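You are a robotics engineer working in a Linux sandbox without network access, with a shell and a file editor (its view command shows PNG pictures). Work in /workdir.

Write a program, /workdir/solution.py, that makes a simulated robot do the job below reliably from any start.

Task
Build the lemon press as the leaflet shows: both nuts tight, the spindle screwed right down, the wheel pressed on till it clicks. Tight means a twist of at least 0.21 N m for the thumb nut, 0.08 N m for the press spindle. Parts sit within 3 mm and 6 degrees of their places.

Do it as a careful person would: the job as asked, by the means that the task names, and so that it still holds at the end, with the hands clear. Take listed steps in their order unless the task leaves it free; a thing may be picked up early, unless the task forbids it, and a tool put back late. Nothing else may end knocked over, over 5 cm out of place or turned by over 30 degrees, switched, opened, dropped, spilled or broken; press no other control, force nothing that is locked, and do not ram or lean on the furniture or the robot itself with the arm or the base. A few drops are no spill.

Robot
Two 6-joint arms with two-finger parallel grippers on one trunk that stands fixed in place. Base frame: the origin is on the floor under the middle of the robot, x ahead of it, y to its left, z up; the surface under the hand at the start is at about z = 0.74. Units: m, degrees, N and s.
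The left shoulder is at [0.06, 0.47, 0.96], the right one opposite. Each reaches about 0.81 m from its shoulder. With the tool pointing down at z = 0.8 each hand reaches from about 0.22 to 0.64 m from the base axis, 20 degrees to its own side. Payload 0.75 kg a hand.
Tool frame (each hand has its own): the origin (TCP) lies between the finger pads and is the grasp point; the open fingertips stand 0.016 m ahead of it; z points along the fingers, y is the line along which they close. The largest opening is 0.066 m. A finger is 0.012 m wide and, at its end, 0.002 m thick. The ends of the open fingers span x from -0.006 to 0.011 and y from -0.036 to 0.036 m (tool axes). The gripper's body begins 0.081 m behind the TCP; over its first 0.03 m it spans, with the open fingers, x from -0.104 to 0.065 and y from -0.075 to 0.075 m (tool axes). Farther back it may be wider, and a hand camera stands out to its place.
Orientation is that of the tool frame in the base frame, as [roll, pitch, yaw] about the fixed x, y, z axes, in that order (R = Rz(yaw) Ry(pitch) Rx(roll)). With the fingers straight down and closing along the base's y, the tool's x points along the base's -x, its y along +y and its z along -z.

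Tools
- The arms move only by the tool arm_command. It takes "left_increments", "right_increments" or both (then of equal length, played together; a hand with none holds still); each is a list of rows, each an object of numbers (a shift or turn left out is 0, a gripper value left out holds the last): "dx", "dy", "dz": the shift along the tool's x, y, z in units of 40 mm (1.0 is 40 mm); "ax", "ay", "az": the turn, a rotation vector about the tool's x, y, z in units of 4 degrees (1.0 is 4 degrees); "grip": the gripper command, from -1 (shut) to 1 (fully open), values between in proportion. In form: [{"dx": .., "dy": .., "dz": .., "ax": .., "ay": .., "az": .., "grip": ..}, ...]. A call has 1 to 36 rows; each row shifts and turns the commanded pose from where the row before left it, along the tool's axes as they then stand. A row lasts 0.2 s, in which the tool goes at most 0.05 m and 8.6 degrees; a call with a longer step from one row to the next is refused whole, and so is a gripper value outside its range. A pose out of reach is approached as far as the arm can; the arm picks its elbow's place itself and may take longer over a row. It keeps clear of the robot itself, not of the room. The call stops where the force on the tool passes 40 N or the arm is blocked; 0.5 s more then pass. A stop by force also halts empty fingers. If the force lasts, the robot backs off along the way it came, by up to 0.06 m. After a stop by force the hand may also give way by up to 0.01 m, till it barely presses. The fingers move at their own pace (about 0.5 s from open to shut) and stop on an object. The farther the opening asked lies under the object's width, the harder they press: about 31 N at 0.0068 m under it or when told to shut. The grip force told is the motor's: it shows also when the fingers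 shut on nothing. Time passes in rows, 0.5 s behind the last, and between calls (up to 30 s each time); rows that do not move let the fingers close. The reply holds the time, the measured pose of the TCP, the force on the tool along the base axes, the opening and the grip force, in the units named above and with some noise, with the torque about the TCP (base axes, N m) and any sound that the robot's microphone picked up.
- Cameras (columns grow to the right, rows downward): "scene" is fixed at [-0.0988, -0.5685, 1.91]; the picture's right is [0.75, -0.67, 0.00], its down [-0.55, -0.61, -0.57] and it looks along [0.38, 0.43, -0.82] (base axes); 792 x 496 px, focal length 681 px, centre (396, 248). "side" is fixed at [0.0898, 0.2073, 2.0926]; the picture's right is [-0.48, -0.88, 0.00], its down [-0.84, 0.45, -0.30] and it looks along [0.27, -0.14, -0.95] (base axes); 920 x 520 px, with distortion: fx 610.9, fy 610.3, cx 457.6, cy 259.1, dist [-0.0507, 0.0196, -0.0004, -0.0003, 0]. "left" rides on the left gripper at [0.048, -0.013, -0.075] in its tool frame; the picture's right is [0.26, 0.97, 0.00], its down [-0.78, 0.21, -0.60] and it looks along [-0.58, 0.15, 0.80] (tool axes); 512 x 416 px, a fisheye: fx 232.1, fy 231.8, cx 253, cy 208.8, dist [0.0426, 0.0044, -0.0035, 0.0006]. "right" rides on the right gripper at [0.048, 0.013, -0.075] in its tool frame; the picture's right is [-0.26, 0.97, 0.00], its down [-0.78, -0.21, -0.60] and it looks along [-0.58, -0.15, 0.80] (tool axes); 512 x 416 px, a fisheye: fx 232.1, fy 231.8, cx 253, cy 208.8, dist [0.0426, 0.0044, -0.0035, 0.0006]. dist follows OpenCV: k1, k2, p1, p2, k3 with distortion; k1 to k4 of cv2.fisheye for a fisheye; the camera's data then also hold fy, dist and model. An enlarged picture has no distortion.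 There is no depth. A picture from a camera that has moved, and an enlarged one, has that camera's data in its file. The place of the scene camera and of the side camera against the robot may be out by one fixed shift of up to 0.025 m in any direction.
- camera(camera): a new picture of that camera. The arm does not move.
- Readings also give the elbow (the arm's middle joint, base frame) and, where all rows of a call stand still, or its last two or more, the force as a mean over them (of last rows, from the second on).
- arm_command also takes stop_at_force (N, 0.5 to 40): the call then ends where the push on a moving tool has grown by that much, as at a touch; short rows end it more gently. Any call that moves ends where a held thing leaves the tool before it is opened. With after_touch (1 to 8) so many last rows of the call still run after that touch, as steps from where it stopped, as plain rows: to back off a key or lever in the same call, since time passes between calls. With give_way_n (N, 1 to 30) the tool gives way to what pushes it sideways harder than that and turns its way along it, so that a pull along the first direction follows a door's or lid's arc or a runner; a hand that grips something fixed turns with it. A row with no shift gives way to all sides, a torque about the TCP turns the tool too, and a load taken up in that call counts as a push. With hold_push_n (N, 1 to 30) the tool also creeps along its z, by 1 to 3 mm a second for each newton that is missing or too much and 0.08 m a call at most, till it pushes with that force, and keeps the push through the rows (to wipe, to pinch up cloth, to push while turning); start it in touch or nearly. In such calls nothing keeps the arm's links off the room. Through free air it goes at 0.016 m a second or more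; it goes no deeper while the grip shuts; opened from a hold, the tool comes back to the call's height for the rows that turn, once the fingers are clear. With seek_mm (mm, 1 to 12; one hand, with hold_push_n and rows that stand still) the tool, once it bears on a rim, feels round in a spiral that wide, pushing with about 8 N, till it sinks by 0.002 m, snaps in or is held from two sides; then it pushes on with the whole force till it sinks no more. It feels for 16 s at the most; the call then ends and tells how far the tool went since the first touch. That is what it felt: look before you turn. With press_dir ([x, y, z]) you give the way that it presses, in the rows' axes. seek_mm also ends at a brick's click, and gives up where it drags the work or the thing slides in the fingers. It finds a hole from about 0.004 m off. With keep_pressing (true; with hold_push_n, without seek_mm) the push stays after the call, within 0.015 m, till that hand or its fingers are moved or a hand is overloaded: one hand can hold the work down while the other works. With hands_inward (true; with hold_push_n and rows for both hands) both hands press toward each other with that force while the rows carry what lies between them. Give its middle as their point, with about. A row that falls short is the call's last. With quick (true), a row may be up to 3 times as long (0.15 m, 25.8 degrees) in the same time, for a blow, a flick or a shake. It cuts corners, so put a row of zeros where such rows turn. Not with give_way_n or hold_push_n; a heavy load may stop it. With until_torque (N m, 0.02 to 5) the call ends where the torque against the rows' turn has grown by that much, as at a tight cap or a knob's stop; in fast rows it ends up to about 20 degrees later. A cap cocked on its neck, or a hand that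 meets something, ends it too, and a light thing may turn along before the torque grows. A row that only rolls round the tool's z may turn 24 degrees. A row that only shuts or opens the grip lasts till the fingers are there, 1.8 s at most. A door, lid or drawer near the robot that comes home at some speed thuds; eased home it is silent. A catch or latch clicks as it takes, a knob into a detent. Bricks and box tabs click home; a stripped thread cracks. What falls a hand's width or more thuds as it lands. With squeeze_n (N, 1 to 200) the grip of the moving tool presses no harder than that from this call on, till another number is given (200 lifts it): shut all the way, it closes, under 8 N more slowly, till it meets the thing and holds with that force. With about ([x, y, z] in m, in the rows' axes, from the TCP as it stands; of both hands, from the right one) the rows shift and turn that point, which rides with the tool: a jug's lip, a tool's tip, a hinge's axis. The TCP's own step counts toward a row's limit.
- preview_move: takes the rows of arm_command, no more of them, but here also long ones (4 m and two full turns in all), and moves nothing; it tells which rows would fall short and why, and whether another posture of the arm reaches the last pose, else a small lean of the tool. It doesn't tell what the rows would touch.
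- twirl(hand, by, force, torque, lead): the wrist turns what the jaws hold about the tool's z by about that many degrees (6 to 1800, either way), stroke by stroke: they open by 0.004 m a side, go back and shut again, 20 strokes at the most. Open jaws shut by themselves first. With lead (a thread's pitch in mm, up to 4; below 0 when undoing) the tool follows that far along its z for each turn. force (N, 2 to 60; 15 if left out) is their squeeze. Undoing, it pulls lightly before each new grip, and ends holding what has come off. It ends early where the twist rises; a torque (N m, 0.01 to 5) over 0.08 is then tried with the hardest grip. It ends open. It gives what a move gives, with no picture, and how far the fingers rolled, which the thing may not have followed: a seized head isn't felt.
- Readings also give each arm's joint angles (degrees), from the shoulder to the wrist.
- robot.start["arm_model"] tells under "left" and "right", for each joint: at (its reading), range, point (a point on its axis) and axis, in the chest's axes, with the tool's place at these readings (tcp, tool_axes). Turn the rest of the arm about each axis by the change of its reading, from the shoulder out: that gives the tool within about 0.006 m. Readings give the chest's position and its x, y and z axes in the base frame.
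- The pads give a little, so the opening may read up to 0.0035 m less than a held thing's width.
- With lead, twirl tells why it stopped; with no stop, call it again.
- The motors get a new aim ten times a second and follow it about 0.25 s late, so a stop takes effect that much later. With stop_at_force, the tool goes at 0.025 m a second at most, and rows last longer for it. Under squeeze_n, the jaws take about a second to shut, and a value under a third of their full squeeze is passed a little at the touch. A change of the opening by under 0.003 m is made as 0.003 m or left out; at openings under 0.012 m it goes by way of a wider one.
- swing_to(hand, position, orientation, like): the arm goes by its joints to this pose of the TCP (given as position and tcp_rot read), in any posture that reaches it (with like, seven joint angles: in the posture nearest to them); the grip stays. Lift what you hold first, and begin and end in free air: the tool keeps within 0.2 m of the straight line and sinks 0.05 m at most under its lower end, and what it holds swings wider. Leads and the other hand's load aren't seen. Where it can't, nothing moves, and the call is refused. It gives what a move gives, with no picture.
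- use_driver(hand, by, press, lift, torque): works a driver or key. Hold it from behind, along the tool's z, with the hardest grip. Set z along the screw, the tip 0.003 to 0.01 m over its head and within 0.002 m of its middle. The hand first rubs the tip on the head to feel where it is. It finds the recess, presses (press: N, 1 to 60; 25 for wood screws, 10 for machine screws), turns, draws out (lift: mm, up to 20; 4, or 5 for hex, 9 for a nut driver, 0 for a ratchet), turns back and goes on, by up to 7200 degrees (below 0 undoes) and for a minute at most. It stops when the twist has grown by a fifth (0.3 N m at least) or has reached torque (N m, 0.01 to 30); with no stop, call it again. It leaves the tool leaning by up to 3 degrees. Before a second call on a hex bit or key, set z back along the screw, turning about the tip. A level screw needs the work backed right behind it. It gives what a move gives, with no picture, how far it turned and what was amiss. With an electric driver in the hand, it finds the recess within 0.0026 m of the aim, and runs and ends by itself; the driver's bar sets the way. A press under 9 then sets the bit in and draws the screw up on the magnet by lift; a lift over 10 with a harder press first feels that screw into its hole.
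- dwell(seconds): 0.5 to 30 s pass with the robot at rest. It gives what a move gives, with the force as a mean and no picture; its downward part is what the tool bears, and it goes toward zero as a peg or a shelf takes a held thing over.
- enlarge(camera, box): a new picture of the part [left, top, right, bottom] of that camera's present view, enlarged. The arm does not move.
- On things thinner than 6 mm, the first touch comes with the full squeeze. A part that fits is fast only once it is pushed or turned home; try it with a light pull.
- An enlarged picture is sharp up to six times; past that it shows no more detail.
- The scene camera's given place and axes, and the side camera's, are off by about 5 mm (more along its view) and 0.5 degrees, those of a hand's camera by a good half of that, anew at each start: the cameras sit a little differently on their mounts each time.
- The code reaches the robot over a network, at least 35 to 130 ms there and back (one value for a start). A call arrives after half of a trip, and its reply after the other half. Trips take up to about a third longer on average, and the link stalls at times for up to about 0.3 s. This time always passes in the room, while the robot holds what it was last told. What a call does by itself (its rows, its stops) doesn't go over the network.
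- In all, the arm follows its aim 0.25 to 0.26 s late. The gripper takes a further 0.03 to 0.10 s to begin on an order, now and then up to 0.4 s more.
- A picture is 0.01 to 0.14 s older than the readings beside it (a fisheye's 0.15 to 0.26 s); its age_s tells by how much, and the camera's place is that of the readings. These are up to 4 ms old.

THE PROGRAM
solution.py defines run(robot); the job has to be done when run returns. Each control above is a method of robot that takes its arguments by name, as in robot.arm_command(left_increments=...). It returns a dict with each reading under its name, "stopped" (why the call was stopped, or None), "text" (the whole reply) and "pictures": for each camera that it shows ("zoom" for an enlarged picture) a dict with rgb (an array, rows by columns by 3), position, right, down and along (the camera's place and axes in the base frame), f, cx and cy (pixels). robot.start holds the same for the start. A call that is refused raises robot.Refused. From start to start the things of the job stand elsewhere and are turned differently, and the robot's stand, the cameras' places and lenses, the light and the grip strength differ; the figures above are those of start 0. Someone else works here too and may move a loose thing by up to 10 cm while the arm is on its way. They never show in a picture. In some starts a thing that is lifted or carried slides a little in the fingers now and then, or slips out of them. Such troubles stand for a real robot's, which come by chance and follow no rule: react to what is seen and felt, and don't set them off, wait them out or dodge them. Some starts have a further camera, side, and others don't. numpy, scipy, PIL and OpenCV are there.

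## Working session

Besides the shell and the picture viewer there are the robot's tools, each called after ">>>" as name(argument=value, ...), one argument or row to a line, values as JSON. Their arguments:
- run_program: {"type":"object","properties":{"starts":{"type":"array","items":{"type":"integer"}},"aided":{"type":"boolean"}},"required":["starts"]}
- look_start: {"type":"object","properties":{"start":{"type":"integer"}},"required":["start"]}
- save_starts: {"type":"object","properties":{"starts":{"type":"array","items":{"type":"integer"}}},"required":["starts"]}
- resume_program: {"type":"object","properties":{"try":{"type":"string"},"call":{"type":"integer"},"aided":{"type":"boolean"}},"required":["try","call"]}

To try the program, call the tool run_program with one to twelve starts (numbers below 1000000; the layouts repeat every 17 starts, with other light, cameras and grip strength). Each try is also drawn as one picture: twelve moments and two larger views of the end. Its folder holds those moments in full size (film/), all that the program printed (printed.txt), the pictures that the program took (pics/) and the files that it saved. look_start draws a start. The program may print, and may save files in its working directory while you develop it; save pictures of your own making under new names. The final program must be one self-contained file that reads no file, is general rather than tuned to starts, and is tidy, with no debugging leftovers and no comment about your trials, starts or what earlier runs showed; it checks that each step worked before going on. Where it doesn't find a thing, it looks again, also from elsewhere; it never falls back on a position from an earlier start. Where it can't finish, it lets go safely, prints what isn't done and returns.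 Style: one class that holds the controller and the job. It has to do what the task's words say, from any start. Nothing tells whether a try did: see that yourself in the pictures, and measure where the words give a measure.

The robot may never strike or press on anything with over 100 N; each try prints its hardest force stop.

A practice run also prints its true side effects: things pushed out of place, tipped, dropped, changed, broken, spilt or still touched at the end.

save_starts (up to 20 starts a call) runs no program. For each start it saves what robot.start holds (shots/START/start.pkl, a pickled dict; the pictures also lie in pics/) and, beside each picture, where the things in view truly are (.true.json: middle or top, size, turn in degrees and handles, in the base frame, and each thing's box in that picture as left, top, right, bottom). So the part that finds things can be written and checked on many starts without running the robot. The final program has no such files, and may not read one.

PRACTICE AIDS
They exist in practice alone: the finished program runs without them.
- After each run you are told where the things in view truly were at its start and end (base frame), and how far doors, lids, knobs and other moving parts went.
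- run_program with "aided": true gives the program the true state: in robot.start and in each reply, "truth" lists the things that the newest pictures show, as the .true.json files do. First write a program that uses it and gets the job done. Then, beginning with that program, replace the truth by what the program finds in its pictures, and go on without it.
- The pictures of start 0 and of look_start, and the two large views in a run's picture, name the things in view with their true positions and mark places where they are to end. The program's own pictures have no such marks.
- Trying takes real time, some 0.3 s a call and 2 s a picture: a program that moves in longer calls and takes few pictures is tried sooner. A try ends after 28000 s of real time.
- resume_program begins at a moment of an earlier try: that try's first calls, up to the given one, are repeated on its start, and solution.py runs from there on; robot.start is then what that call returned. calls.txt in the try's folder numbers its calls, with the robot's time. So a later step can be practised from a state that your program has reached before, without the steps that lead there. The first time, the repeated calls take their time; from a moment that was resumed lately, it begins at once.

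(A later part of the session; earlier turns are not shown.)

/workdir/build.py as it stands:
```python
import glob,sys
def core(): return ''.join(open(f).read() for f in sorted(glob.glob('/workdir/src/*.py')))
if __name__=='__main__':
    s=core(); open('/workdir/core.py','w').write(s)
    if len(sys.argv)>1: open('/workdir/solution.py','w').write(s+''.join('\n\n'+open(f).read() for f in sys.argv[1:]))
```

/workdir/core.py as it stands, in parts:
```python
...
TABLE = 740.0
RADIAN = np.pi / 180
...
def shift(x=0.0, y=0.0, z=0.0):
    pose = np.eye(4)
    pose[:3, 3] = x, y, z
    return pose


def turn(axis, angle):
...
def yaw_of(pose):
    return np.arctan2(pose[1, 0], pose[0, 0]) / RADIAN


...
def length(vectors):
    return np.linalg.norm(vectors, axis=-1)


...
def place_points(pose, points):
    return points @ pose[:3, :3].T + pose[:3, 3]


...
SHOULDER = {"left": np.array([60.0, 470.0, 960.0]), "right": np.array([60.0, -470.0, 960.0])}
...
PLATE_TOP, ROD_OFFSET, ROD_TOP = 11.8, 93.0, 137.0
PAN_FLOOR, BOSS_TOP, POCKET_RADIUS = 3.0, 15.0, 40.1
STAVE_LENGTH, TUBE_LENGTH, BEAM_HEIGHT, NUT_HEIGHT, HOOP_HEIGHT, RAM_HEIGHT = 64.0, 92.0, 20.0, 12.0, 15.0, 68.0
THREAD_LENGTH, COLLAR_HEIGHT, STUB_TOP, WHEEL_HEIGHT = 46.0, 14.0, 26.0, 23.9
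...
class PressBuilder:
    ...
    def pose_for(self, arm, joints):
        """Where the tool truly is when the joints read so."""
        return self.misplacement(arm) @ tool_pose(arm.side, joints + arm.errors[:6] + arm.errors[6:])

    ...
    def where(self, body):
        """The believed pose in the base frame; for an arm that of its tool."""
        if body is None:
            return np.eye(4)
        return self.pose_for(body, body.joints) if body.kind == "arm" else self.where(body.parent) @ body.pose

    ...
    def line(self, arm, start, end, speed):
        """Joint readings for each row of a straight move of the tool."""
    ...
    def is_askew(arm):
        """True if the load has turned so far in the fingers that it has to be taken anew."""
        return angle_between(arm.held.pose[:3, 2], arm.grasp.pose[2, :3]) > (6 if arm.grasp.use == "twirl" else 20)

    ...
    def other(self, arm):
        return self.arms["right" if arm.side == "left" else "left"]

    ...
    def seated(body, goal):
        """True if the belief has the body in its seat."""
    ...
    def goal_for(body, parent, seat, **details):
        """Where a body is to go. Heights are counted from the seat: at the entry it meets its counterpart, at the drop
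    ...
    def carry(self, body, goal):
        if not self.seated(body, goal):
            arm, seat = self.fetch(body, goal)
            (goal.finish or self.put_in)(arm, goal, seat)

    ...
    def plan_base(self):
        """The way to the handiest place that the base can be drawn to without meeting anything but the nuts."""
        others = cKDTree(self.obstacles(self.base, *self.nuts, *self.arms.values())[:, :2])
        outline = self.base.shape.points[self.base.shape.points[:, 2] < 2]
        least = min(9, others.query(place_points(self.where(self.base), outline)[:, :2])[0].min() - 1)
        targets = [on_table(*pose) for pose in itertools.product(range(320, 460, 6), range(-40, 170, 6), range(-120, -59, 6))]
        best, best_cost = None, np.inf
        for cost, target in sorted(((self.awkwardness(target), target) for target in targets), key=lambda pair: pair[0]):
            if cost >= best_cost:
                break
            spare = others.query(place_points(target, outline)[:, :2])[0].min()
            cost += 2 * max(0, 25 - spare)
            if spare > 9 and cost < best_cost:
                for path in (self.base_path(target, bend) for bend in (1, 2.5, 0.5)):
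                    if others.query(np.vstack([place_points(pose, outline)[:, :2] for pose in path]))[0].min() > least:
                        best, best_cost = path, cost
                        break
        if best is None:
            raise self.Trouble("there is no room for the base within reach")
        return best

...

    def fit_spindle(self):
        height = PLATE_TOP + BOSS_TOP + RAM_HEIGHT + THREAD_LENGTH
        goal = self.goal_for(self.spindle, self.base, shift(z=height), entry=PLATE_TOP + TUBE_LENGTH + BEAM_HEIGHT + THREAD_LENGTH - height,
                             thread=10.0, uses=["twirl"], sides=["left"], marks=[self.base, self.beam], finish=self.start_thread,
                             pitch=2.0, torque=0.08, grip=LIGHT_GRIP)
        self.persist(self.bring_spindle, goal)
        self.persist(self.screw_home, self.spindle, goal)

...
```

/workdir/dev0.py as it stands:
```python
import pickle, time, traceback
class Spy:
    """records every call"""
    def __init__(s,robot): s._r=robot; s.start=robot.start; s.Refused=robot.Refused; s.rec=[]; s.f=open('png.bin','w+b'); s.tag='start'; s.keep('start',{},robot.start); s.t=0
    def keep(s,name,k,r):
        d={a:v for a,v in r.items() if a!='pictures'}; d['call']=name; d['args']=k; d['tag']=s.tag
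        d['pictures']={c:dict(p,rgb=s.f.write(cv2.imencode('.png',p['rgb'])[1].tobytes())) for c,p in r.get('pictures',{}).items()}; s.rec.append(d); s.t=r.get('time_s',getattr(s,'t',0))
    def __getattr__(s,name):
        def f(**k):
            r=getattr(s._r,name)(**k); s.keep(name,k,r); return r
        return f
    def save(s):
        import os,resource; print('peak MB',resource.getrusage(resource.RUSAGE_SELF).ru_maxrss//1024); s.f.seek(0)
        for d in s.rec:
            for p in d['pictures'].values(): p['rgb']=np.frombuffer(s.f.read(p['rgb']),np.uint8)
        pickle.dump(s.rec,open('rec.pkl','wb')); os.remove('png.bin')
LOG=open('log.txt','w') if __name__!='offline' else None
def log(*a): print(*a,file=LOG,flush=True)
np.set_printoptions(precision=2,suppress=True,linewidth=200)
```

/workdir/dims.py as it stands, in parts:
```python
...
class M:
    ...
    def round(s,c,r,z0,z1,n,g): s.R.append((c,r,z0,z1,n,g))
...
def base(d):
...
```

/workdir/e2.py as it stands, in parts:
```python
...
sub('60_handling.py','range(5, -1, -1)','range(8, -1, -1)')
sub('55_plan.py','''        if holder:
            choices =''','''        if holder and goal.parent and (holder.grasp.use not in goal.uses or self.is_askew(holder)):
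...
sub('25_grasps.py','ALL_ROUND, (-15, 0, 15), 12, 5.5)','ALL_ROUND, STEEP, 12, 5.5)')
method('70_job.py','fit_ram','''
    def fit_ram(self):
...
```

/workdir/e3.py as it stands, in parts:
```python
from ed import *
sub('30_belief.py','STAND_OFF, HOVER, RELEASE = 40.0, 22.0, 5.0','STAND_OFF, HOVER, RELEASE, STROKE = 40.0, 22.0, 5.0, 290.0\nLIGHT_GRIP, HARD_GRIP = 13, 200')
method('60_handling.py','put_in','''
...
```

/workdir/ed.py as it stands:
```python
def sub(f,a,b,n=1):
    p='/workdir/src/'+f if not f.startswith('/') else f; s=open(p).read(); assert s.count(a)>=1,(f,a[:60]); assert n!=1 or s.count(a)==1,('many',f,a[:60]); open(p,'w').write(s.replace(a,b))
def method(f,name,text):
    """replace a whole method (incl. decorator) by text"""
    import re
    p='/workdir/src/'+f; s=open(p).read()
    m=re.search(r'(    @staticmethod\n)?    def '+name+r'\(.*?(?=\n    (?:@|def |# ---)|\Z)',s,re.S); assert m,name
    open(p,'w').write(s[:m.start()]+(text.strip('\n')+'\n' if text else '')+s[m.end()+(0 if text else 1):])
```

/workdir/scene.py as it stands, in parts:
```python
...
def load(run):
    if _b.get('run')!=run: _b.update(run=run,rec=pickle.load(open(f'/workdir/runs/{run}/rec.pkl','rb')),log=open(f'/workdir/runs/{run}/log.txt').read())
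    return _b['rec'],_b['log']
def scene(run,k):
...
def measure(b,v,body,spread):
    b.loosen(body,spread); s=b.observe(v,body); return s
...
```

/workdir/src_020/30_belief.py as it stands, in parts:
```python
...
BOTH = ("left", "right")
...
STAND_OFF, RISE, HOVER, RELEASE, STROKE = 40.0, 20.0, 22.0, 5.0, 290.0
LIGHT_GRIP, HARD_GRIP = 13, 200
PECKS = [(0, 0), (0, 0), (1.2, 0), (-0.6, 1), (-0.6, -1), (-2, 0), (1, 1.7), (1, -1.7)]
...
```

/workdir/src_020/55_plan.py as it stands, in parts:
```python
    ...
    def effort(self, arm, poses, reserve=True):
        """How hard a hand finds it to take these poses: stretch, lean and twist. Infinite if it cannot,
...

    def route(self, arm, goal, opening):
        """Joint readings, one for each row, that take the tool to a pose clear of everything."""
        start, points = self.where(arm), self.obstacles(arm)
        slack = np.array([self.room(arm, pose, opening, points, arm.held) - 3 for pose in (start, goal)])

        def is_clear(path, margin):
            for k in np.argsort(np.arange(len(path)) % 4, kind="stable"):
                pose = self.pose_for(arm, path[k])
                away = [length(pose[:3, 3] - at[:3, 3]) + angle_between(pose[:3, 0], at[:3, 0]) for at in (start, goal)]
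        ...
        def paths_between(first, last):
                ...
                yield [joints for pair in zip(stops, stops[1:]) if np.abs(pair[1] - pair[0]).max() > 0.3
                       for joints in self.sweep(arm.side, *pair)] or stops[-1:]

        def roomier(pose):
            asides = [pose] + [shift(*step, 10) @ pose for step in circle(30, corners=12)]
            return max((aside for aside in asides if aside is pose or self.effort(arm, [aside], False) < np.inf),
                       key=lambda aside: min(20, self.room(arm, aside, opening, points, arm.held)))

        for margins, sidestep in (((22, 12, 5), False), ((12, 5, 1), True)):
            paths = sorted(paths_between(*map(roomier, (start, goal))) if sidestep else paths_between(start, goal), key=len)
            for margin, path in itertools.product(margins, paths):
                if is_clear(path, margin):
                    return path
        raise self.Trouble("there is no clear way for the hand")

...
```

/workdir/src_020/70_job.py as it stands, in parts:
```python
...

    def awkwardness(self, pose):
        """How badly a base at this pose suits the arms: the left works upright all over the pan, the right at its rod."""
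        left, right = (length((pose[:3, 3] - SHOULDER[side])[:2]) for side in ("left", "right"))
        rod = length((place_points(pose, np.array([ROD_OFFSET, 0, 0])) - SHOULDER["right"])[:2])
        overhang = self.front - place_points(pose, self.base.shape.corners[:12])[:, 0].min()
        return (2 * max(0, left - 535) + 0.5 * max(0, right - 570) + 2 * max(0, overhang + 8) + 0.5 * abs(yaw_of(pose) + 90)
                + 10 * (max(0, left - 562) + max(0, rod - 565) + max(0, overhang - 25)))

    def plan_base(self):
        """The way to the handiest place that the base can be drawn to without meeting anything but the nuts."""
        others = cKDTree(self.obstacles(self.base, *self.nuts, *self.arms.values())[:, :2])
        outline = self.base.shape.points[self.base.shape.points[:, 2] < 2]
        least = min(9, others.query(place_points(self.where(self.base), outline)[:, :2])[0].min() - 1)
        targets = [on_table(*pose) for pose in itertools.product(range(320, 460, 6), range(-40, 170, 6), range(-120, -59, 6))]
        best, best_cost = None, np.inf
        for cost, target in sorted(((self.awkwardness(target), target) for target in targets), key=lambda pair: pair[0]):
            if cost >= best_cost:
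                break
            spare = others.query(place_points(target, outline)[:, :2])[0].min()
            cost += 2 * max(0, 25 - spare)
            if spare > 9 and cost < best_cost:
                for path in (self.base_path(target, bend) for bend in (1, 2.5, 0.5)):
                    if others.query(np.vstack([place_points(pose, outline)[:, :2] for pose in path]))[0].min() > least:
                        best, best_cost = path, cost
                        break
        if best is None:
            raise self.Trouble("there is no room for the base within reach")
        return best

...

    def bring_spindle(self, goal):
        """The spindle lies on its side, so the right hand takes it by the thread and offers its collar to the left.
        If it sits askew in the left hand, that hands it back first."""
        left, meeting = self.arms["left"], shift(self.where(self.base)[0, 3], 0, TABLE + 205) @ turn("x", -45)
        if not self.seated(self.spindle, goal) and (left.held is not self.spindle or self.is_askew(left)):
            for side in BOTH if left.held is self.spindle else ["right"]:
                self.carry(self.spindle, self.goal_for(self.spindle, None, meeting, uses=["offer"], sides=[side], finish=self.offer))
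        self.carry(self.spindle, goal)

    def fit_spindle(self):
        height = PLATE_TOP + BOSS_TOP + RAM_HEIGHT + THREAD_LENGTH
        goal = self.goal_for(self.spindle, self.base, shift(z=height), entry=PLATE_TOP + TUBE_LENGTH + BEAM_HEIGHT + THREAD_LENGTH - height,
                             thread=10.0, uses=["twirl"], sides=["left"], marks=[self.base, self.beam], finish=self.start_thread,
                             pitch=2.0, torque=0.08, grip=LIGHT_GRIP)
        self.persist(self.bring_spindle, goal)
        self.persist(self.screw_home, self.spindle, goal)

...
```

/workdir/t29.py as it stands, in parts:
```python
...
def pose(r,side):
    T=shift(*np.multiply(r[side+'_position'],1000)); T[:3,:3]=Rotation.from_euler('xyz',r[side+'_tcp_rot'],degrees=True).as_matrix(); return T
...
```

```bash
cd /workdir && export OMP_NUM_THREADS=1 && python3 - <<'EOF'
from ed import *
sub('55_plan.py','''    def route(self, arm, goal, opening):''','''    def exposure(self, arm, path):
        """What a way costs: its length, and with a load also how far that would fall and how near to the table's edge."""
        if not arm.held:
            return len(path)
        x, y, z = np.transpose([place_points(self.pose_for(arm, joints) @ arm.held.pose, arm.held.shape.middle) for joints in path[::2]])
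        return len(path) * np.mean(1 + 6 * (z - TABLE) / np.minimum(x - self.front, self.left_edge - y).clip(30, 200))

    def low_stops(self, arm, goal):
        """Poses on the way to a goal up to which a load may be carried without rising much."""
        step, height = self.line(arm, goal, goal, 1)[0] - arm.joints, self.where(arm)[2, 3] + 15
        poses = [self.pose_for(arm, arm.joints + share * step) for share in (0.35, 0.6) if arm.held and goal[2, 3] > height + 50]
        poses = [shift(z=height - pose[2, 3]) @ pose for pose in poses]
        return [pose for pose in poses if self.effort(arm, [pose]) < np.inf]

    def route(self, arm, goal, opening):''')
sub('55_plan.py','''        for margins, sidestep in (((22, 12, 5), False), ((12, 5, 1), True)):
            paths = sorted(paths_between(*map(roomier, (start, goal))) if sidestep else paths_between(start, goal), key=len)
''','''        for margins, sidestep in (((22, 12, 5), False), ((12, 5, 1), True)):
            ends = [map(roomier, (start, goal))] if sidestep else [(first, goal) for first in [start] + self.low_stops(arm, goal)]
            paths = sorted((path for pair in ends for path in paths_between(*pair)), key=lambda path: self.exposure(arm, path))
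''')
EOF
python3 build.py; cat m2.sh; sed -n 1,200p mock.py | cut -c1-220
```

```text
export OMP_NUM_THREADS=1 OPENBLAS_NUM_THREADS=1; python3 build.py; A=("$@"); h=$(( (${#A[@]}+1)/2 ))
(python3 mock.py "${A[@]:0:$h}" > v/o1.txt 2>&1 & sleep 1; python3 mock.py "${A[@]:$h}" > v/o2.txt 2>&1; wait); cat v/o1.txt v/o2.txt
# kinematic mock: vision bypassed, layouts from a pickled belief
from off import *
import sys,traceback
class Mock(PressBuilder):
    def play(s,moves,opening=None,**o):
        n=0
        for arm,aims in moves:
            aims=list(aims); n=max(n,sum(len(s.rows_to(arm,a)) for a in aims)); arm.joints=aims[-1]
            if opening is not None: arm.opening=opening if opening>0 else s.width-1
        s.t+=.2*n+.6; s.latest=Record(stances=[(a.joints,a.opening) for a in s.arms.values()]); s.revisit(s.latest)
    def leads(s,arm,j): return np.zeros((2,6))
    def renew_aim(s,arm): pass
    def watch_load(s,*a): s.looks+=1
    def look(s,arm): s.looks+=1
    def confirm(s,*a): return True
    def close_in(s,arm,body,grasp): s.width=grasp.width; super().close_in(arm,body,grasp)
    def pick(s,arm,body,grasp):
        s.note_.append(f'{body.kind}{arm.side[0].upper()}{angle_between((s.where(body)@grasp.pose)[:3,2],-UP):.0f}'); super().pick(arm,body,grasp)
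    def line_up(s,arm,goal,seat,*a):
        super().line_up(arm,goal,seat,*a); s.note_[-1]+=f'>{angle_between(s.where(arm)[:3,2],-UP):.0f}'+('t' if goal.parent is None else '')
    def start_thread(s,arm,goal,seat): s.put_in(arm,goal,seat)
    def screw_home(s,*a): pass
    def press_on(s,arm,goal,seat): goal.loose=False; s.put_in(arm,goal,seat)
    def shows(s,*a): return True
    def persist(s,action,*a): return action(*a)
def mock(path,steps):
    b=Mock.__new__(Mock); b.__dict__.update(pickle.load(open(path,'rb'))); b.t=0; b.looks=0; b.note_=[]
    for a in b.arms.values(): a.aim=a.joints
    for x in b.bodies: x.__dict__.setdefault("places",[]); x.__dict__.setdefault("last_seen",None)
    t0=time.time()
    try:
        for n in steps:
            getattr(b,n)()
            if n=='fit_pan': T=b.where(b.base); b.note_.append(f'BASE({T[0,3]:.0f},{T[1,3]:.0f},{yaw_of(T):.0f};front {b.front:.0f})')
    except PressBuilder.Trouble as e: b.note_.append('TROUBLE '+str(e)); b.tb=traceback.format_exc()
    return b,f"t{b.t:.0f} looks{b.looks} cpu{time.time()-t0:.0f} "+' '.join(b.note_).replace('staveL0>0 ','s')
if __name__=='__main__':
    exec(open('cfg.py').read())
    for p in sys.argv[1:]: print(p.split('/')[-1],mock(p,STEPS[1:])[1],flush=True)
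```

```bash
cd /workdir && export OMP_NUM_THREADS=1 && ls lay; (time bash m2.sh lay/{0,1,2,3,4,5,6,7,8,10,12,14,15,16}.pkl) 2>&1 | cut -c1-330; ls runs/020_start40/film
```

```text
0.pkl
1.pkl
10.pkl
12.pkl
14.pkl
15.pkl
16.pkl
2.pkl
3.pkl
4.pkl
5.pkl
6.pkl
7.pkl
8.pkl
0.pkl t556 looks162 cpu30 nutL0>0t nutR0>0t panR15>15 BASE(368,32,-90;front 278) sssssssssshoopL0>0 ramL0>0 tubeR45>45 tubeR15>15 beamR15>15 nutL0>0 nutR0>0 spindleR1 spindleL45>0 wheelR15>15
1.pkl t634 looks174 cpu43 nutL0>0t nutR15>15t panR0>0 BASE(338,14,-90;front 246) sssssssssshoopL0>0 ramL0>0 tubeR30>30 tubeR15>15 beamR0>0 nutL0>0 nutR0>0 spindleR32>13t spindleR1 spindleL45>0 wheelR15>15
2.pkl t554 looks162 cpu35 nutL0>0t nutR0>0t panR15>15 BASE(332,56,-90;front 238) sssssssssshoopL0>0 ramL15>15 tubeR45>45 tubeR15>15 beamR15>15 nutL0>0 nutR0>0 spindleR1 spindleL45>0 wheelR15>15
3.pkl t558 looks162 cpu35 nutL0>0t nutR0>0t panR0>0 BASE(326,8,-90;front 230) sssssssssshoopL0>0 ramL0>0 tubeR30>30 tubeR30>30 beamR0>0 nutL0>0 nutR0>0 spindleR15 spindleL45>0 wheelR0>0
4.pkl t607 looks174 cpu38 nutL0>0t nutR0>0t panR0>0t panR15>15 BASE(380,44,-90;front 286) sssssssssshoopL0>0 ramL0>0 tubeR45>45 tubeR30>30 beamR15>15 nutL0>0 nutR0>0 spindleR1 spindleL45>0 wheelR15>15
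5.pkl t553 looks162 cpu36 nutL0>0t nutR0>0t panR15>15 BASE(338,26,-90;front 246) sssssssssshoopL0>0 ramL0>0 tubeR30>30 tubeR30>30 beamR15>15 nutL0>0 nutR0>0 spindleR3 spindleL45>0 wheelR15>15
6.pkl t557 looks162 cpu33 nutL0>0t nutR0>0t panR0>0 BASE(350,-16,-90;front 286) staveL15>15 staveL15>15 sssssstaveL15>15 staveL30>30 staveL15>15 hoopL0>0 ramL15>15 tubeR30>30 tubeR15>15 beamR0>0 nutL0>0 nutR0>0 spindleR1 spindleL45>0 wheelR0>0
7.pkl t562 looks162 cpu33 nutL0>0t nutR0>0t panR0>0 BASE(374,38,-90;front 286) sssssssssshoopL0>0 ramL15>15 tubeR45>45 tubeR30>30 beamR15>15 nutL0>0 nutR0>0 spindleR1 spindleL45>0 wheelR15>15
8.pkl t637 looks174 cpu45 nutL0>0t nutR15>15t panL0>0 BASE(326,8,-90;front 230) sssssssssshoopL0>0 ramL0>0 tubeR30>30 tubeR30>30 beamR0>0 nutL0>0 nutR0>0 spindleR6>16t spindleR1 spindleL45>0 wheelR15>15
10.pkl t593 looks168 cpu37 nutL15>15t nutR0>0t panR0>0 BASE(326,8,-90;front 230) sssssssssshoopL0>0 ramL15>15 tubeR30>30 tubeR0>0 beamR0>0 nutL0>0 nutR0>0 spindleR18>9t spindleR1 spindleL45>0 wheelR15>15
12.pkl t552 looks162 cpu33 nutL0>0t nutR0>0t panR15>15 BASE(332,14,-90;front 238) sssssssssshoopL0>0 ramL0>0 tubeR30>30 tubeR30>30 beamR0>0 nutL0>0 nutR0>0 spindleR1 spindleL45>0 wheelR15>15
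14.pkl t580 looks168 cpu34 nutL0>0t nutR0>0t panR15>15 BASE(332,38,-90;front 238) sssssssssshoopL0>0 ramL15>15 tubeR30>30 tubeR15>15 beamR15>15 nutL0>0 nutR0>0 spindleR39>39t spindleR1 spindleL45>0 wheelR15>15
15.pkl t562 looks162 cpu32 nutL0>0t nutR0>0t panR0>0 BASE(326,-4,-90;front 238) sssssssssshoopL0>0 ramL0>0 tubeR30>30 tubeR30>30 beamR0>0 nutL0>0 nutR0>0 spindleR1 spindleL45>0 wheelR0>0
16.pkl t631 looks174 cpu44 nutL0>0t nutR0>0t panR0>0 BASE(332,14,-90;front 238) sssssssssshoopL0>0 ramL0>0 tubeR30>30 tubeR15>15 beamR0>0 nutL0>0 nutR0>0 spindleR31>22t spindleR1 spindleL45>0 wheelR15>15

real	4m19.227s
user	8m25.230s
sys	0m0.469s
00_0s.png
01_38s.png
02_114s.png
03_163s.png
04_228s.png
05_356s.png
06_492s.png
07_761s.png
08_896s.png
09_1048s.png
10_1296s.png
11_1455s.png
```

View /workdir/runs/020_start40/film.png

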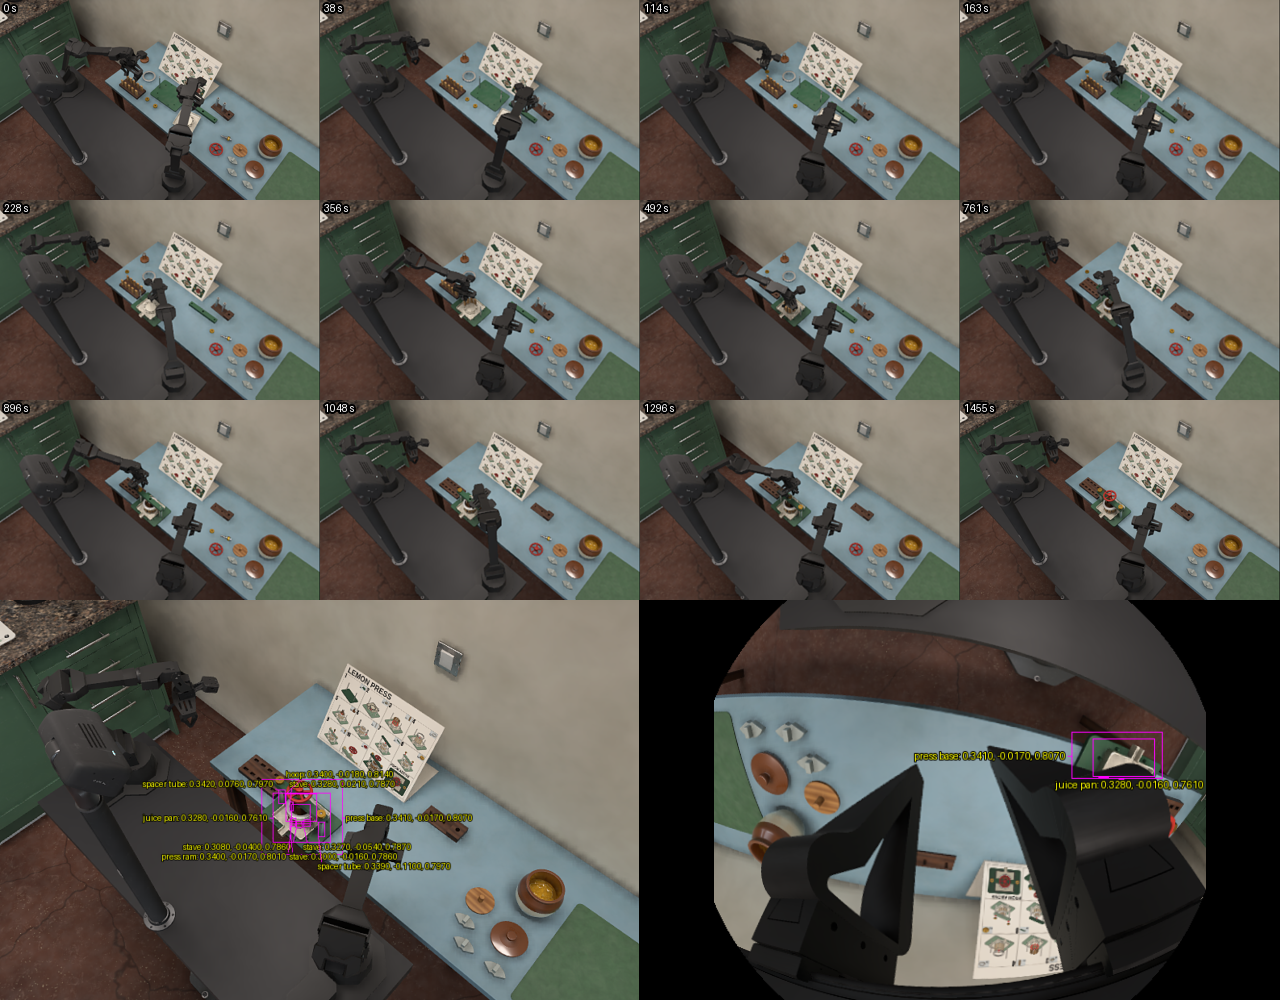

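```bash
cd /workdir && export OMP_NUM_THREADS=1 && cat > t55.py <<'EOF'
from scene import *
for run in ['019_start23','020_start40','020_start41','020_start32','019_start20','020_start38']:
    rec,L=load(run); st=pickle.load(open(glob.glob(f'runs/{run}/after_survey*')[0],'rb')); line=f"{run} front {st['front']:.0f}"
    for step in ('fit_staves','fit_ram','fit_beam','fit_spindle'):
        if '===== '+step not in L: continue
        part=L.split('===== '+step)[1].split('=====')[0]
        ks=[int(k) for k in dict.fromkeys(re.findall(r'\[(\d+)\] confirm base -> True',part)) if 'belief' in rec[int(k)]]; R=[]
        for k in ks[::max(1,len(ks)//6)]:
            b,v,arm=scene(run,k); z0=b.where(b.base)
            if measure(b,v,b.base,[2,2,2,1.5,1.5,1])>.6: T=b.where(b.base); R.append(np.r_[z0[:2,3],yaw_of(z0),T[:2,2]/RADIAN])
        line+=f' | {np.median(R,0).round(1)}'
    print(line)
EOF
python3 t55.py; grep -n "base" runs/020_start40/log.txt | sed -n 1,30p | cut -c1-200; python3 - <<'EOF'
import json,glob
for s in (6,7,4):
    d=json.load(open(glob.glob(f'/workdir/shots/{s}/pics/*scene.true.json')[0]))
    d=d if isinstance(d,list) else d.get('things',d)
    print(s,[(t['name'],t['centre'],t.get('yaw'),t.get('size')) for t in d][:5])
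EOF
```

```text
019_start23 front 286 | [346.9 -15.9 -91.1   0.   -0. ] | [346.9 -15.1 -91.1  -0.1   0. ] | [347.  -16.2 -91.   -0.5  -0.3] | [346.9 -15.4 -89.4  -0.3  -0. ]
020_start40 front 286 | [343.7 -15.4 -91.   -0.4   0.1] | [343.5 -15.1 -91.   -0.4   0.1] | [343.5 -15.2 -91.   -0.5  -0.1] | [343.2 -15.3 -91.   -0.6   0.3]
020_start41 front 286 | [375.7  37.4 -89.1   0.   -0. ] | [375.2  37.1 -88.9  -0.4  -0. ] | [375.2  37.  -89.1  -0.1  -0.1] | [375.   36.8 -89.1  -0.1   0.2]
020_start32 front 246 | [339.8  -5.9 -89.8   0.   -0.1] | [339.5  -5.8 -89.7  -0.   -0.2] | [338.9  -5.8 -89.8   0.4   0.1]
019_start20 front 230 | [328.5   9.6 -91.1   0.   -0.1] | [328.4   9.4 -91.2   0.    0. ] | [328.    9.3 -91.1   0.1  -0.2] | [327.6   9.9 -90.6  -0.1   0.1]
020_start38 front 286 | [378.7  46.3 -92.8  -0.   -0. ] | [378.7  47.  -92.8  -0.   -0.1] | [378.5  47.2 -92.8  -0.1  -0.4] | [378.7  46.8 -92.7   0.    0.2]
19: [32] find base -> True [516.1 -31.8 740.  -87.    0.    0. ] cpu12.4
31:[32 t50]> draw_base_near
32: [32] plan_base -> # 1 cpu1.2
84: [81 t154]> close_in L base .
86:  [83] confirm base -> True [-1.2  0.6  1.6  0.2 -0.1  0. ] [0.87, [0.79, 0.84, 0.57]] 
87:  [85] confirm base -> True [-0.8  0.6 -0.1  0.   0.   0.2] [0.8, [0.78, 0.83, 0.49]] 
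91: [91 t167]> close_in R base .
93:  [93] confirm base -> True [ 1.6  0.3  0.2 -0.  -0.1  0. ] [0.77, [0.81, 0.82, 0.65]] 
94:  [95] confirm base -> True [ 0.1 -0.1 -0.  -0.   0.  -0. ] [0.81, [0.81, 0.76, 0.58]] 
100: [107] confirm base -> True [-0.2 -0.1  0.2  0.7  0.  -0. ] [0.78, [0.76, 0.85, 0.37]] 
101: [108] confirm base -> True [ 1.5  1.8 -1.   0.5 -0.1 -0.2] [0.72, [0.77, 0.87, 0.31], 0.71] 
116:[122] confirm base -> True [ 1.4  1.6  1.1  0.3 -0.  -0.1] [0.83, [0.85, 0.87, 0.46]] 
121:  [125] confirm base -> False [0. 0. 0. 0. 0. 0.] [0.0, 0.0] 
128:  [137] confirm base -> True [-0.1  2.   0.7  0.2  0.1  0. ] [0.85, [0.51, 0.64, 0.41]] 
131:[137 t233]> draw_base_near
132: [137] plan_base -> # 1 cpu0.7
150:[151] confirm base -> True [-0.3  2.1 -0.   0.2  0.  -0.1] [0.88, [0.65, 0.77, 0.43]] 
155:  [153] confirm base -> True [ 3.5  0.7 -0.1 -0.   0.   0.1] [0.7, [0.58, 0.82, 0.43], 0.9, [0.6, 0.73, 0.42]] 
163:  [162] confirm base -> True [-0.2  0.6 -0.1  0.   0.   0.2] [0.78, [0.71, 0.73, 0.45]] 
182:[174] confirm base -> True [-1.2  0.6  0.7  0.1  0.1  0.4] [0.79, [0.74, 0.73, 0.34]] 
187:  [176] confirm base -> True [-0.7 -0.3 -0.1 -0.1  0.1  0.1] [0.77, [0.72, 0.72, 0.31]] 
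195:  [187] confirm base -> True [-0.6  0.3  0.7  0.1  0.1  0. ] [0.86, [0.79, 0.65, 0.31]] 
214:[201] confirm base -> True [-0.4  0.1  0.4  0.3 -0.  -0.1] [0.81, [0.9, 0.81, 0.35]] 
219:  [203] confirm base -> True [-0.3 -0.  -0.1  0.1 -0.1  0. ] [0.93, [0.84, 0.83, 0.33]] 
227:  [214] confirm base -> True [-0.1  0.2  0.5  0.2 -0.  -0. ] [0.9, [0.91, 0.83, 0.39]] 
246:[226] confirm base -> True [ 0.9  1.5  0.6  0.2 -0.2 -0.1] [0.95, [0.75, 0.78, 0.38]] 
251:  [228] confirm base -> True [-0.1  0.2 -0.   0.  -0.   0. ] [1.0, [0.69, 0.74, 0.32]] 
259:  [239] confirm base -> True [ 0.1  0.3  0.3  0.1 -0.  -0.1] [0.95, [0.76, 0.79, 0.43]] 
278:[251] confirm base -> True [ 0.9  0.3 -0.4  0.1 -0.1 -0.2] [0.77, [0.71, 0.66, 0.21]] 
283:  [253] confirm base -> True [-0.2  0.6  0.2  0.1 -0.1  0.1] [0.91, [0.71, 0.74, 0.19]] 
6 [('press base', [0.513, -0.034, 0.808], -87.0, [0.23, 0.166, 0.137]), ('juice pan', [0.423, -0.256, 0.75], -76.0, [0.14, 0.166, 0.02]), ('stave', [0.348, 0.265, 0.777], -89.0, [0.018, 0.009, 0.064]), ('stave', [0.349, 0.231, 0.777], -89.0, [0.018, 0.009, 0.064]), ('stave', [0.35, 0.197, 0.777], -89.0, [0.018, 0.009, 0.064])]
7 [('press base', [0.5, 0.007, 0.808], -97.0, [0.23, 0.166, 0.137]), ('juice pan', [0.376, -0.239, 0.75], 91.0, [0.14, 0.166, 0.02]), ('stave', [0.375, 0.343, 0.777], -88.0, [0.018, 0.009, 0.064]), ('stave', [0.377, 0.309, 0.777], -88.0, [0.018, 0.009, 0.064]), ('stave', [0.378, 0.276, 0.777], -88.0, [0.018, 0.009, 0.064])]
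4 [('press base', [0.474, 0.136, 0.808], -90.0, [0.23, 0.166, 0.137]), ('juice pan', [0.476, -0.103, 0.75], 92.0, [0.14, 0.166, 0.02]), ('stave', [0.352, 0.448, 0.777], -65.0, [0.018, 0.009, 0.064]), ('stave', [0.367, 0.417, 0.777], -65.0, [0.018, 0.009, 0.064]), ('stave', [0.382, 0.387, 0.777], -65.0, [0.018, 0.009, 0.064])]
```

```bash
cd /workdir && export OMP_NUM_THREADS=1 && python3 - <<'EOF'
from ed import *
method('70_job.py','awkwardness','''    def awkwardness(self, pose):
        """How badly a base at this pose suits the arms: the left works upright all over the pan, the right at its rod,
        and one of them high over the middle."""
        left, right = (length((pose[:3, 3] - SHOULDER[side])[:2]) for side in BOTH)
        rod = length((place_points(pose, np.array([ROD_OFFSET, 0, 0])) - SHOULDER["right"])[:2])
        overhang = self.front - place_points(pose, self.base.shape.corners[:12])[:, 0].min()
        return (2 * max(0, left - 535) + 3 * max(0, left - HIGH_REACH) + 0.5 * max(0, right - 570) + 0.5 * abs(yaw_of(pose) + 90)
                + 2 * max(0, overhang + 8) + 10 * (max(0, min(left, right) - HIGH_REACH) + max(0, rod - 565) + max(0, overhang - 10)))
''')
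method('70_job.py','bring_spindle','''    def bring_spindle(self, goal):
        """The spindle lies on its side, so one hand takes it by the thread and offers its collar to the other.
        If it sits askew in that hand, it is handed back first."""
        taker = self.arms[goal.sides[0]]
        meeting = shift(self.where(self.base)[0, 3], 0, TABLE + 205) @ turn("x", -45 * np.sign(SHOULDER[taker.side][1]))
        if not self.seated(self.spindle, goal) and (taker.held is not self.spindle or self.is_askew(taker)):
            for arm in [taker] * (taker.held is self.spindle) + [self.other(taker)]:
                self.carry(self.spindle, self.goal_for(self.spindle, None, meeting, uses=["offer"], sides=[arm.side], finish=self.offer))
        self.carry(self.spindle, goal)
''')
sub('70_job.py','''        height = PLATE_TOP + BOSS_TOP + RAM_HEIGHT + THREAD_LENGTH
''','''        height = PLATE_TOP + BOSS_TOP + RAM_HEIGHT + THREAD_LENGTH
        left, right = (length((self.where(self.base)[:3, 3] - SHOULDER[side])[:2]) for side in BOTH)
        side = "left" if left < max(HIGH_REACH, right) else "right"
''')
sub('70_job.py','''thread=10.0, uses=["twirl"], sides=["left"],''','''thread=10.0, uses=["twirl"], sides=[side],''')
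sub('30_belief.py','''LIGHT_GRIP, HARD_GRIP = 13, 200''','''HIGH_REACH = 560.0
LIGHT_GRIP, HARD_GRIP = 13, 200''')
EOF
bash m2.sh lay/6.pkl lay/15.pkl | cut -c1-400
```

```text
6.pkl t611 looks174 cpu60 nutL0>0t nutR0>0t panR15>15 BASE(362,-16,-90;front 286) staveL15>15 staveL15>15 sssssstaveL15>15 staveL0>0t staveR30>30 staveL15>15 hoopL0>0 ramL15>15 tubeR30>30 tubeR15>15 beamR0>0 nutL0>0 nutR0>0 spindleR24>29t spindleL1 spindleR45>0 wheelR0>0
15.pkl t562 looks162 cpu40 nutL0>0t nutR0>0t panR0>0 BASE(326,-4,-90;front 238) sssssssssshoopL0>0 ramL0>0 tubeR30>30 tubeR30>30 beamR0>0 nutL0>0 nutR0>0 spindleR1 spindleL45>0 wheelR0>0
```

```bash
cd /workdir && export OMP_NUM_THREADS=1 && python3 - <<'EOF'
from ed import *
sub('70_job.py','least = min(9, others','least = min(5, others')
sub('70_job.py','if spare > 9 and cost','if spare > 5 and cost')
sub('70_job.py','range(320, 460, 6), range(-40, 170, 6), range(-120, -59, 6)','range(320, 460, 4), range(-40, 170, 4), range(-120, -59, 10)')
sub('70_job.py','max(0, overhang - 10)','max(0, overhang - 12)')
EOF
ls runs/019_start23/after_survey* runs/020_start40/after_survey*; bash m2.sh lay/6.pkl runs/019_start23/after_survey*.pkl runs/020_start40/after_survey*.pkl lay/15.pkl | cut -c1-400
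```

```text
runs/019_start23/after_survey_32.pkl
runs/020_start40/after_survey_32.pkl
6.pkl t584 looks168 cpu59 nutL0>0t nutR0>0t panR15>15 BASE(364,-12,-90;front 286) staveL15>15 staveL15>15 sssssstaveL15>15 staveL30>30 staveL15>15 hoopL0>0 ramL15>15 tubeR30>30 tubeR15>15 beamR0>0 nutL0>0 nutR0>0 spindleR15>25t spindleL1 spindleR45>0 wheelR15>15
after_survey_32.pkl t490 looks144 cpu83 nutL0>0t nutR0>0t panR15>15 BASE(360,-12,-90;front 286) staveL15>15 staveL15>15 sssssstaveL15>15 staveL30>30 staveL15>15 hoopL0>0 ramL15>15 tubeR30>30 tubeR15>15 beamR0>0 nutL0>0 nutR0>0 TROUBLE no hand can take the spindle where it belongs
after_survey_32.pkl t583 looks168 cpu64 nutL0>0t nutR0>0t panR15>15 BASE(360,-12,-90;front 286) staveL15>15 staveL15>15 sssssstaveL15>15 staveL30>30 staveL15>15 hoopL0>0 ramL15>15 tubeR30>30 tubeR15>15 beamR0>0 nutL0>0 nutR0>0 spindleR15>25t spindleL1 spindleR45>0 wheelR15>15
15.pkl t563 looks162 cpu35 nutL0>0t nutR0>0t panR0>0 BASE(328,-8,-90;front 238) sssssssssstaveL15>15 hoopL0>0 ramL0>0 tubeR30>30 tubeR30>30 beamR0>0 nutL0>0 nutR0>0 spindleR1 spindleL45>0 wheelR0>0
```

```bash
cd /workdir && export OMP_NUM_THREADS=1 && python3 - <<'EOF'
from ed import *
import re
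old=open('src_020/70_job.py').read()
i=old.index('    def bring_spindle'); j=old.index('    def fit_spindle')
method('70_job.py','bring_spindle',old[i:j].rstrip()+'\n')
sub('70_job.py','''        left, right = (length((self.where(self.base)[:3, 3] - SHOULDER[side])[:2]) for side in BOTH)
        side = "left" if left < max(HIGH_REACH, right) else "right"
''','')
sub('70_job.py','''thread=10.0, uses=["twirl"], sides=[side],''','''thread=10.0, uses=["twirl"], sides=["left"],''')
sub('30_belief.py','''HIGH_REACH = 560.0
''','')
method('70_job.py','awkwardness','''    def awkwardness(self, pose, most_overhang=21):
        """How badly a base at this pose suits the arms: the left works upright all over the pan, the right at its rod."""
        left, right = (arm.parent.pose[:2, 3] for arm in self.arms.values())
        left, right, rod = length(np.array([pose[:2, 3] - left, pose[:2, 3] - right, (pose @ shift(ROD_OFFSET))[:2, 3] - right]))
        overhang = self.front - place_points(pose, self.base.shape.corners[:12])[:, 0].min()
        return (2 * max(0, left - 535) + 0.5 * max(0, right - 570) + 2 * max(0, overhang + 8) + 0.5 * abs(yaw_of(pose) + 90)
                + 20 * max(0, left - 565) + 10 * max(0, rod - 565) + 8 * max(0, overhang - most_overhang))
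''')
sub('70_job.py','((self.awkwardness(target), target) for','((self.awkwardness(target, 13), target) for')
EOF
bash m2.sh lay/6.pkl runs/019_start23/after_survey*.pkl runs/020_start40/after_survey*.pkl lay/15.pkl | cut -c1-400; python3 - <<'EOF'
import pickle,glob
from core import *
for f in sorted(glob.glob('runs/020*/after_survey*'))+glob.glob('runs/019_start23/after_survey*'):
    s=pickle.load(open(f,'rb')); print(f[5:16],[(a.parent.pose[:2,3]-SHOULDER[k][:2]).round(1) for k,a in s['arms'].items()])
EOF
```

```text
6.pkl t557 looks162 cpu33 nutL0>0t nutR0>0t panR0>0 BASE(352,-12,-90;front 286) staveL15>15 staveL15>15 sssssstaveL15>15 staveL30>30 staveL15>15 hoopL0>0 ramL15>15 tubeR30>30 tubeR15>15 beamR0>0 nutL0>0 nutR0>0 spindleR1 spindleL45>0 wheelR0>0
after_survey_32.pkl t558 looks162 cpu32 nutL0>0t nutR0>0t panR0>0 BASE(352,-12,-90;front 286) staveL15>15 staveL15>15 sssssstaveL15>15 staveL30>30 staveL15>15 hoopL0>0 ramL15>15 tubeR30>30 tubeR15>15 beamR0>0 nutL0>0 nutR0>0 spindleR1 spindleL45>0 wheelR0>0
after_survey_32.pkl t558 looks162 cpu28 nutL0>0t nutR0>0t panR15>15 BASE(356,-12,-90;front 286) staveL15>15 staveL15>15 sssssstaveL15>15 staveL30>30 staveL15>15 hoopL0>0 ramL15>15 tubeR30>30 tubeR15>15 beamR0>0 nutL0>0 nutR0>0 spindleR1 spindleL45>0 wheelR0>0
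15.pkl t563 looks162 cpu30 nutL0>0t nutR0>0t panR0>0 BASE(328,-8,-90;front 238) sssssssssstaveL15>15 hoopL0>0 ramL0>0 tubeR30>30 tubeR30>30 beamR0>0 nutL0>0 nutR0>0 spindleR1 spindleL45>0 wheelR0>0
020_start29 [array([ 0.1, -0.2]), array([ 1.7, -0.7])]
020_start32 [array([-1.,  2.]), array([0.8, 1.3])]
020_start33 [array([-0.7, -1.3]), array([0.2, 1.3])]
020_start38 [array([ 0.1, -2.2]), array([0.3, 3.1])]
020_start40 [array([-0.3,  0.4]), array([ 0.1, -0.6])]
020_start41 [array([ 1. , -0.6]), array([-0.3, -0. ])]
020_start42 [array([-0.9,  0.4]), array([0.6, 0.3])]
020_start44 [array([ 4.2, -4.2]), array([ 0.1, -2.2])]
020_start45 [array([ 1.5, -0.4]), array([ 0.3, -0.2])]
020_start47 [array([1.2, 0.1]), array([-1.3,  0.2])]
019_start23 [array([-0.9,  1.1]), array([-0.7, -0.9])]
```

```bash
cd /workdir && export OMP_NUM_THREADS=1 && cat cfg.py && python3 build.py dev0.py dev1.py cfg.py; df -h /workdir | tail -1; du -sh runs
```

```text
RESUME=None
STEPS='survey fit_pan fit_staves fit_hoop fit_ram fit_tubes fit_beam fit_nuts fit_spindle fit_wheel stand_down'.split()
/dev/vda        252G  8.6G   73G  11% /
6.5G	runs
```

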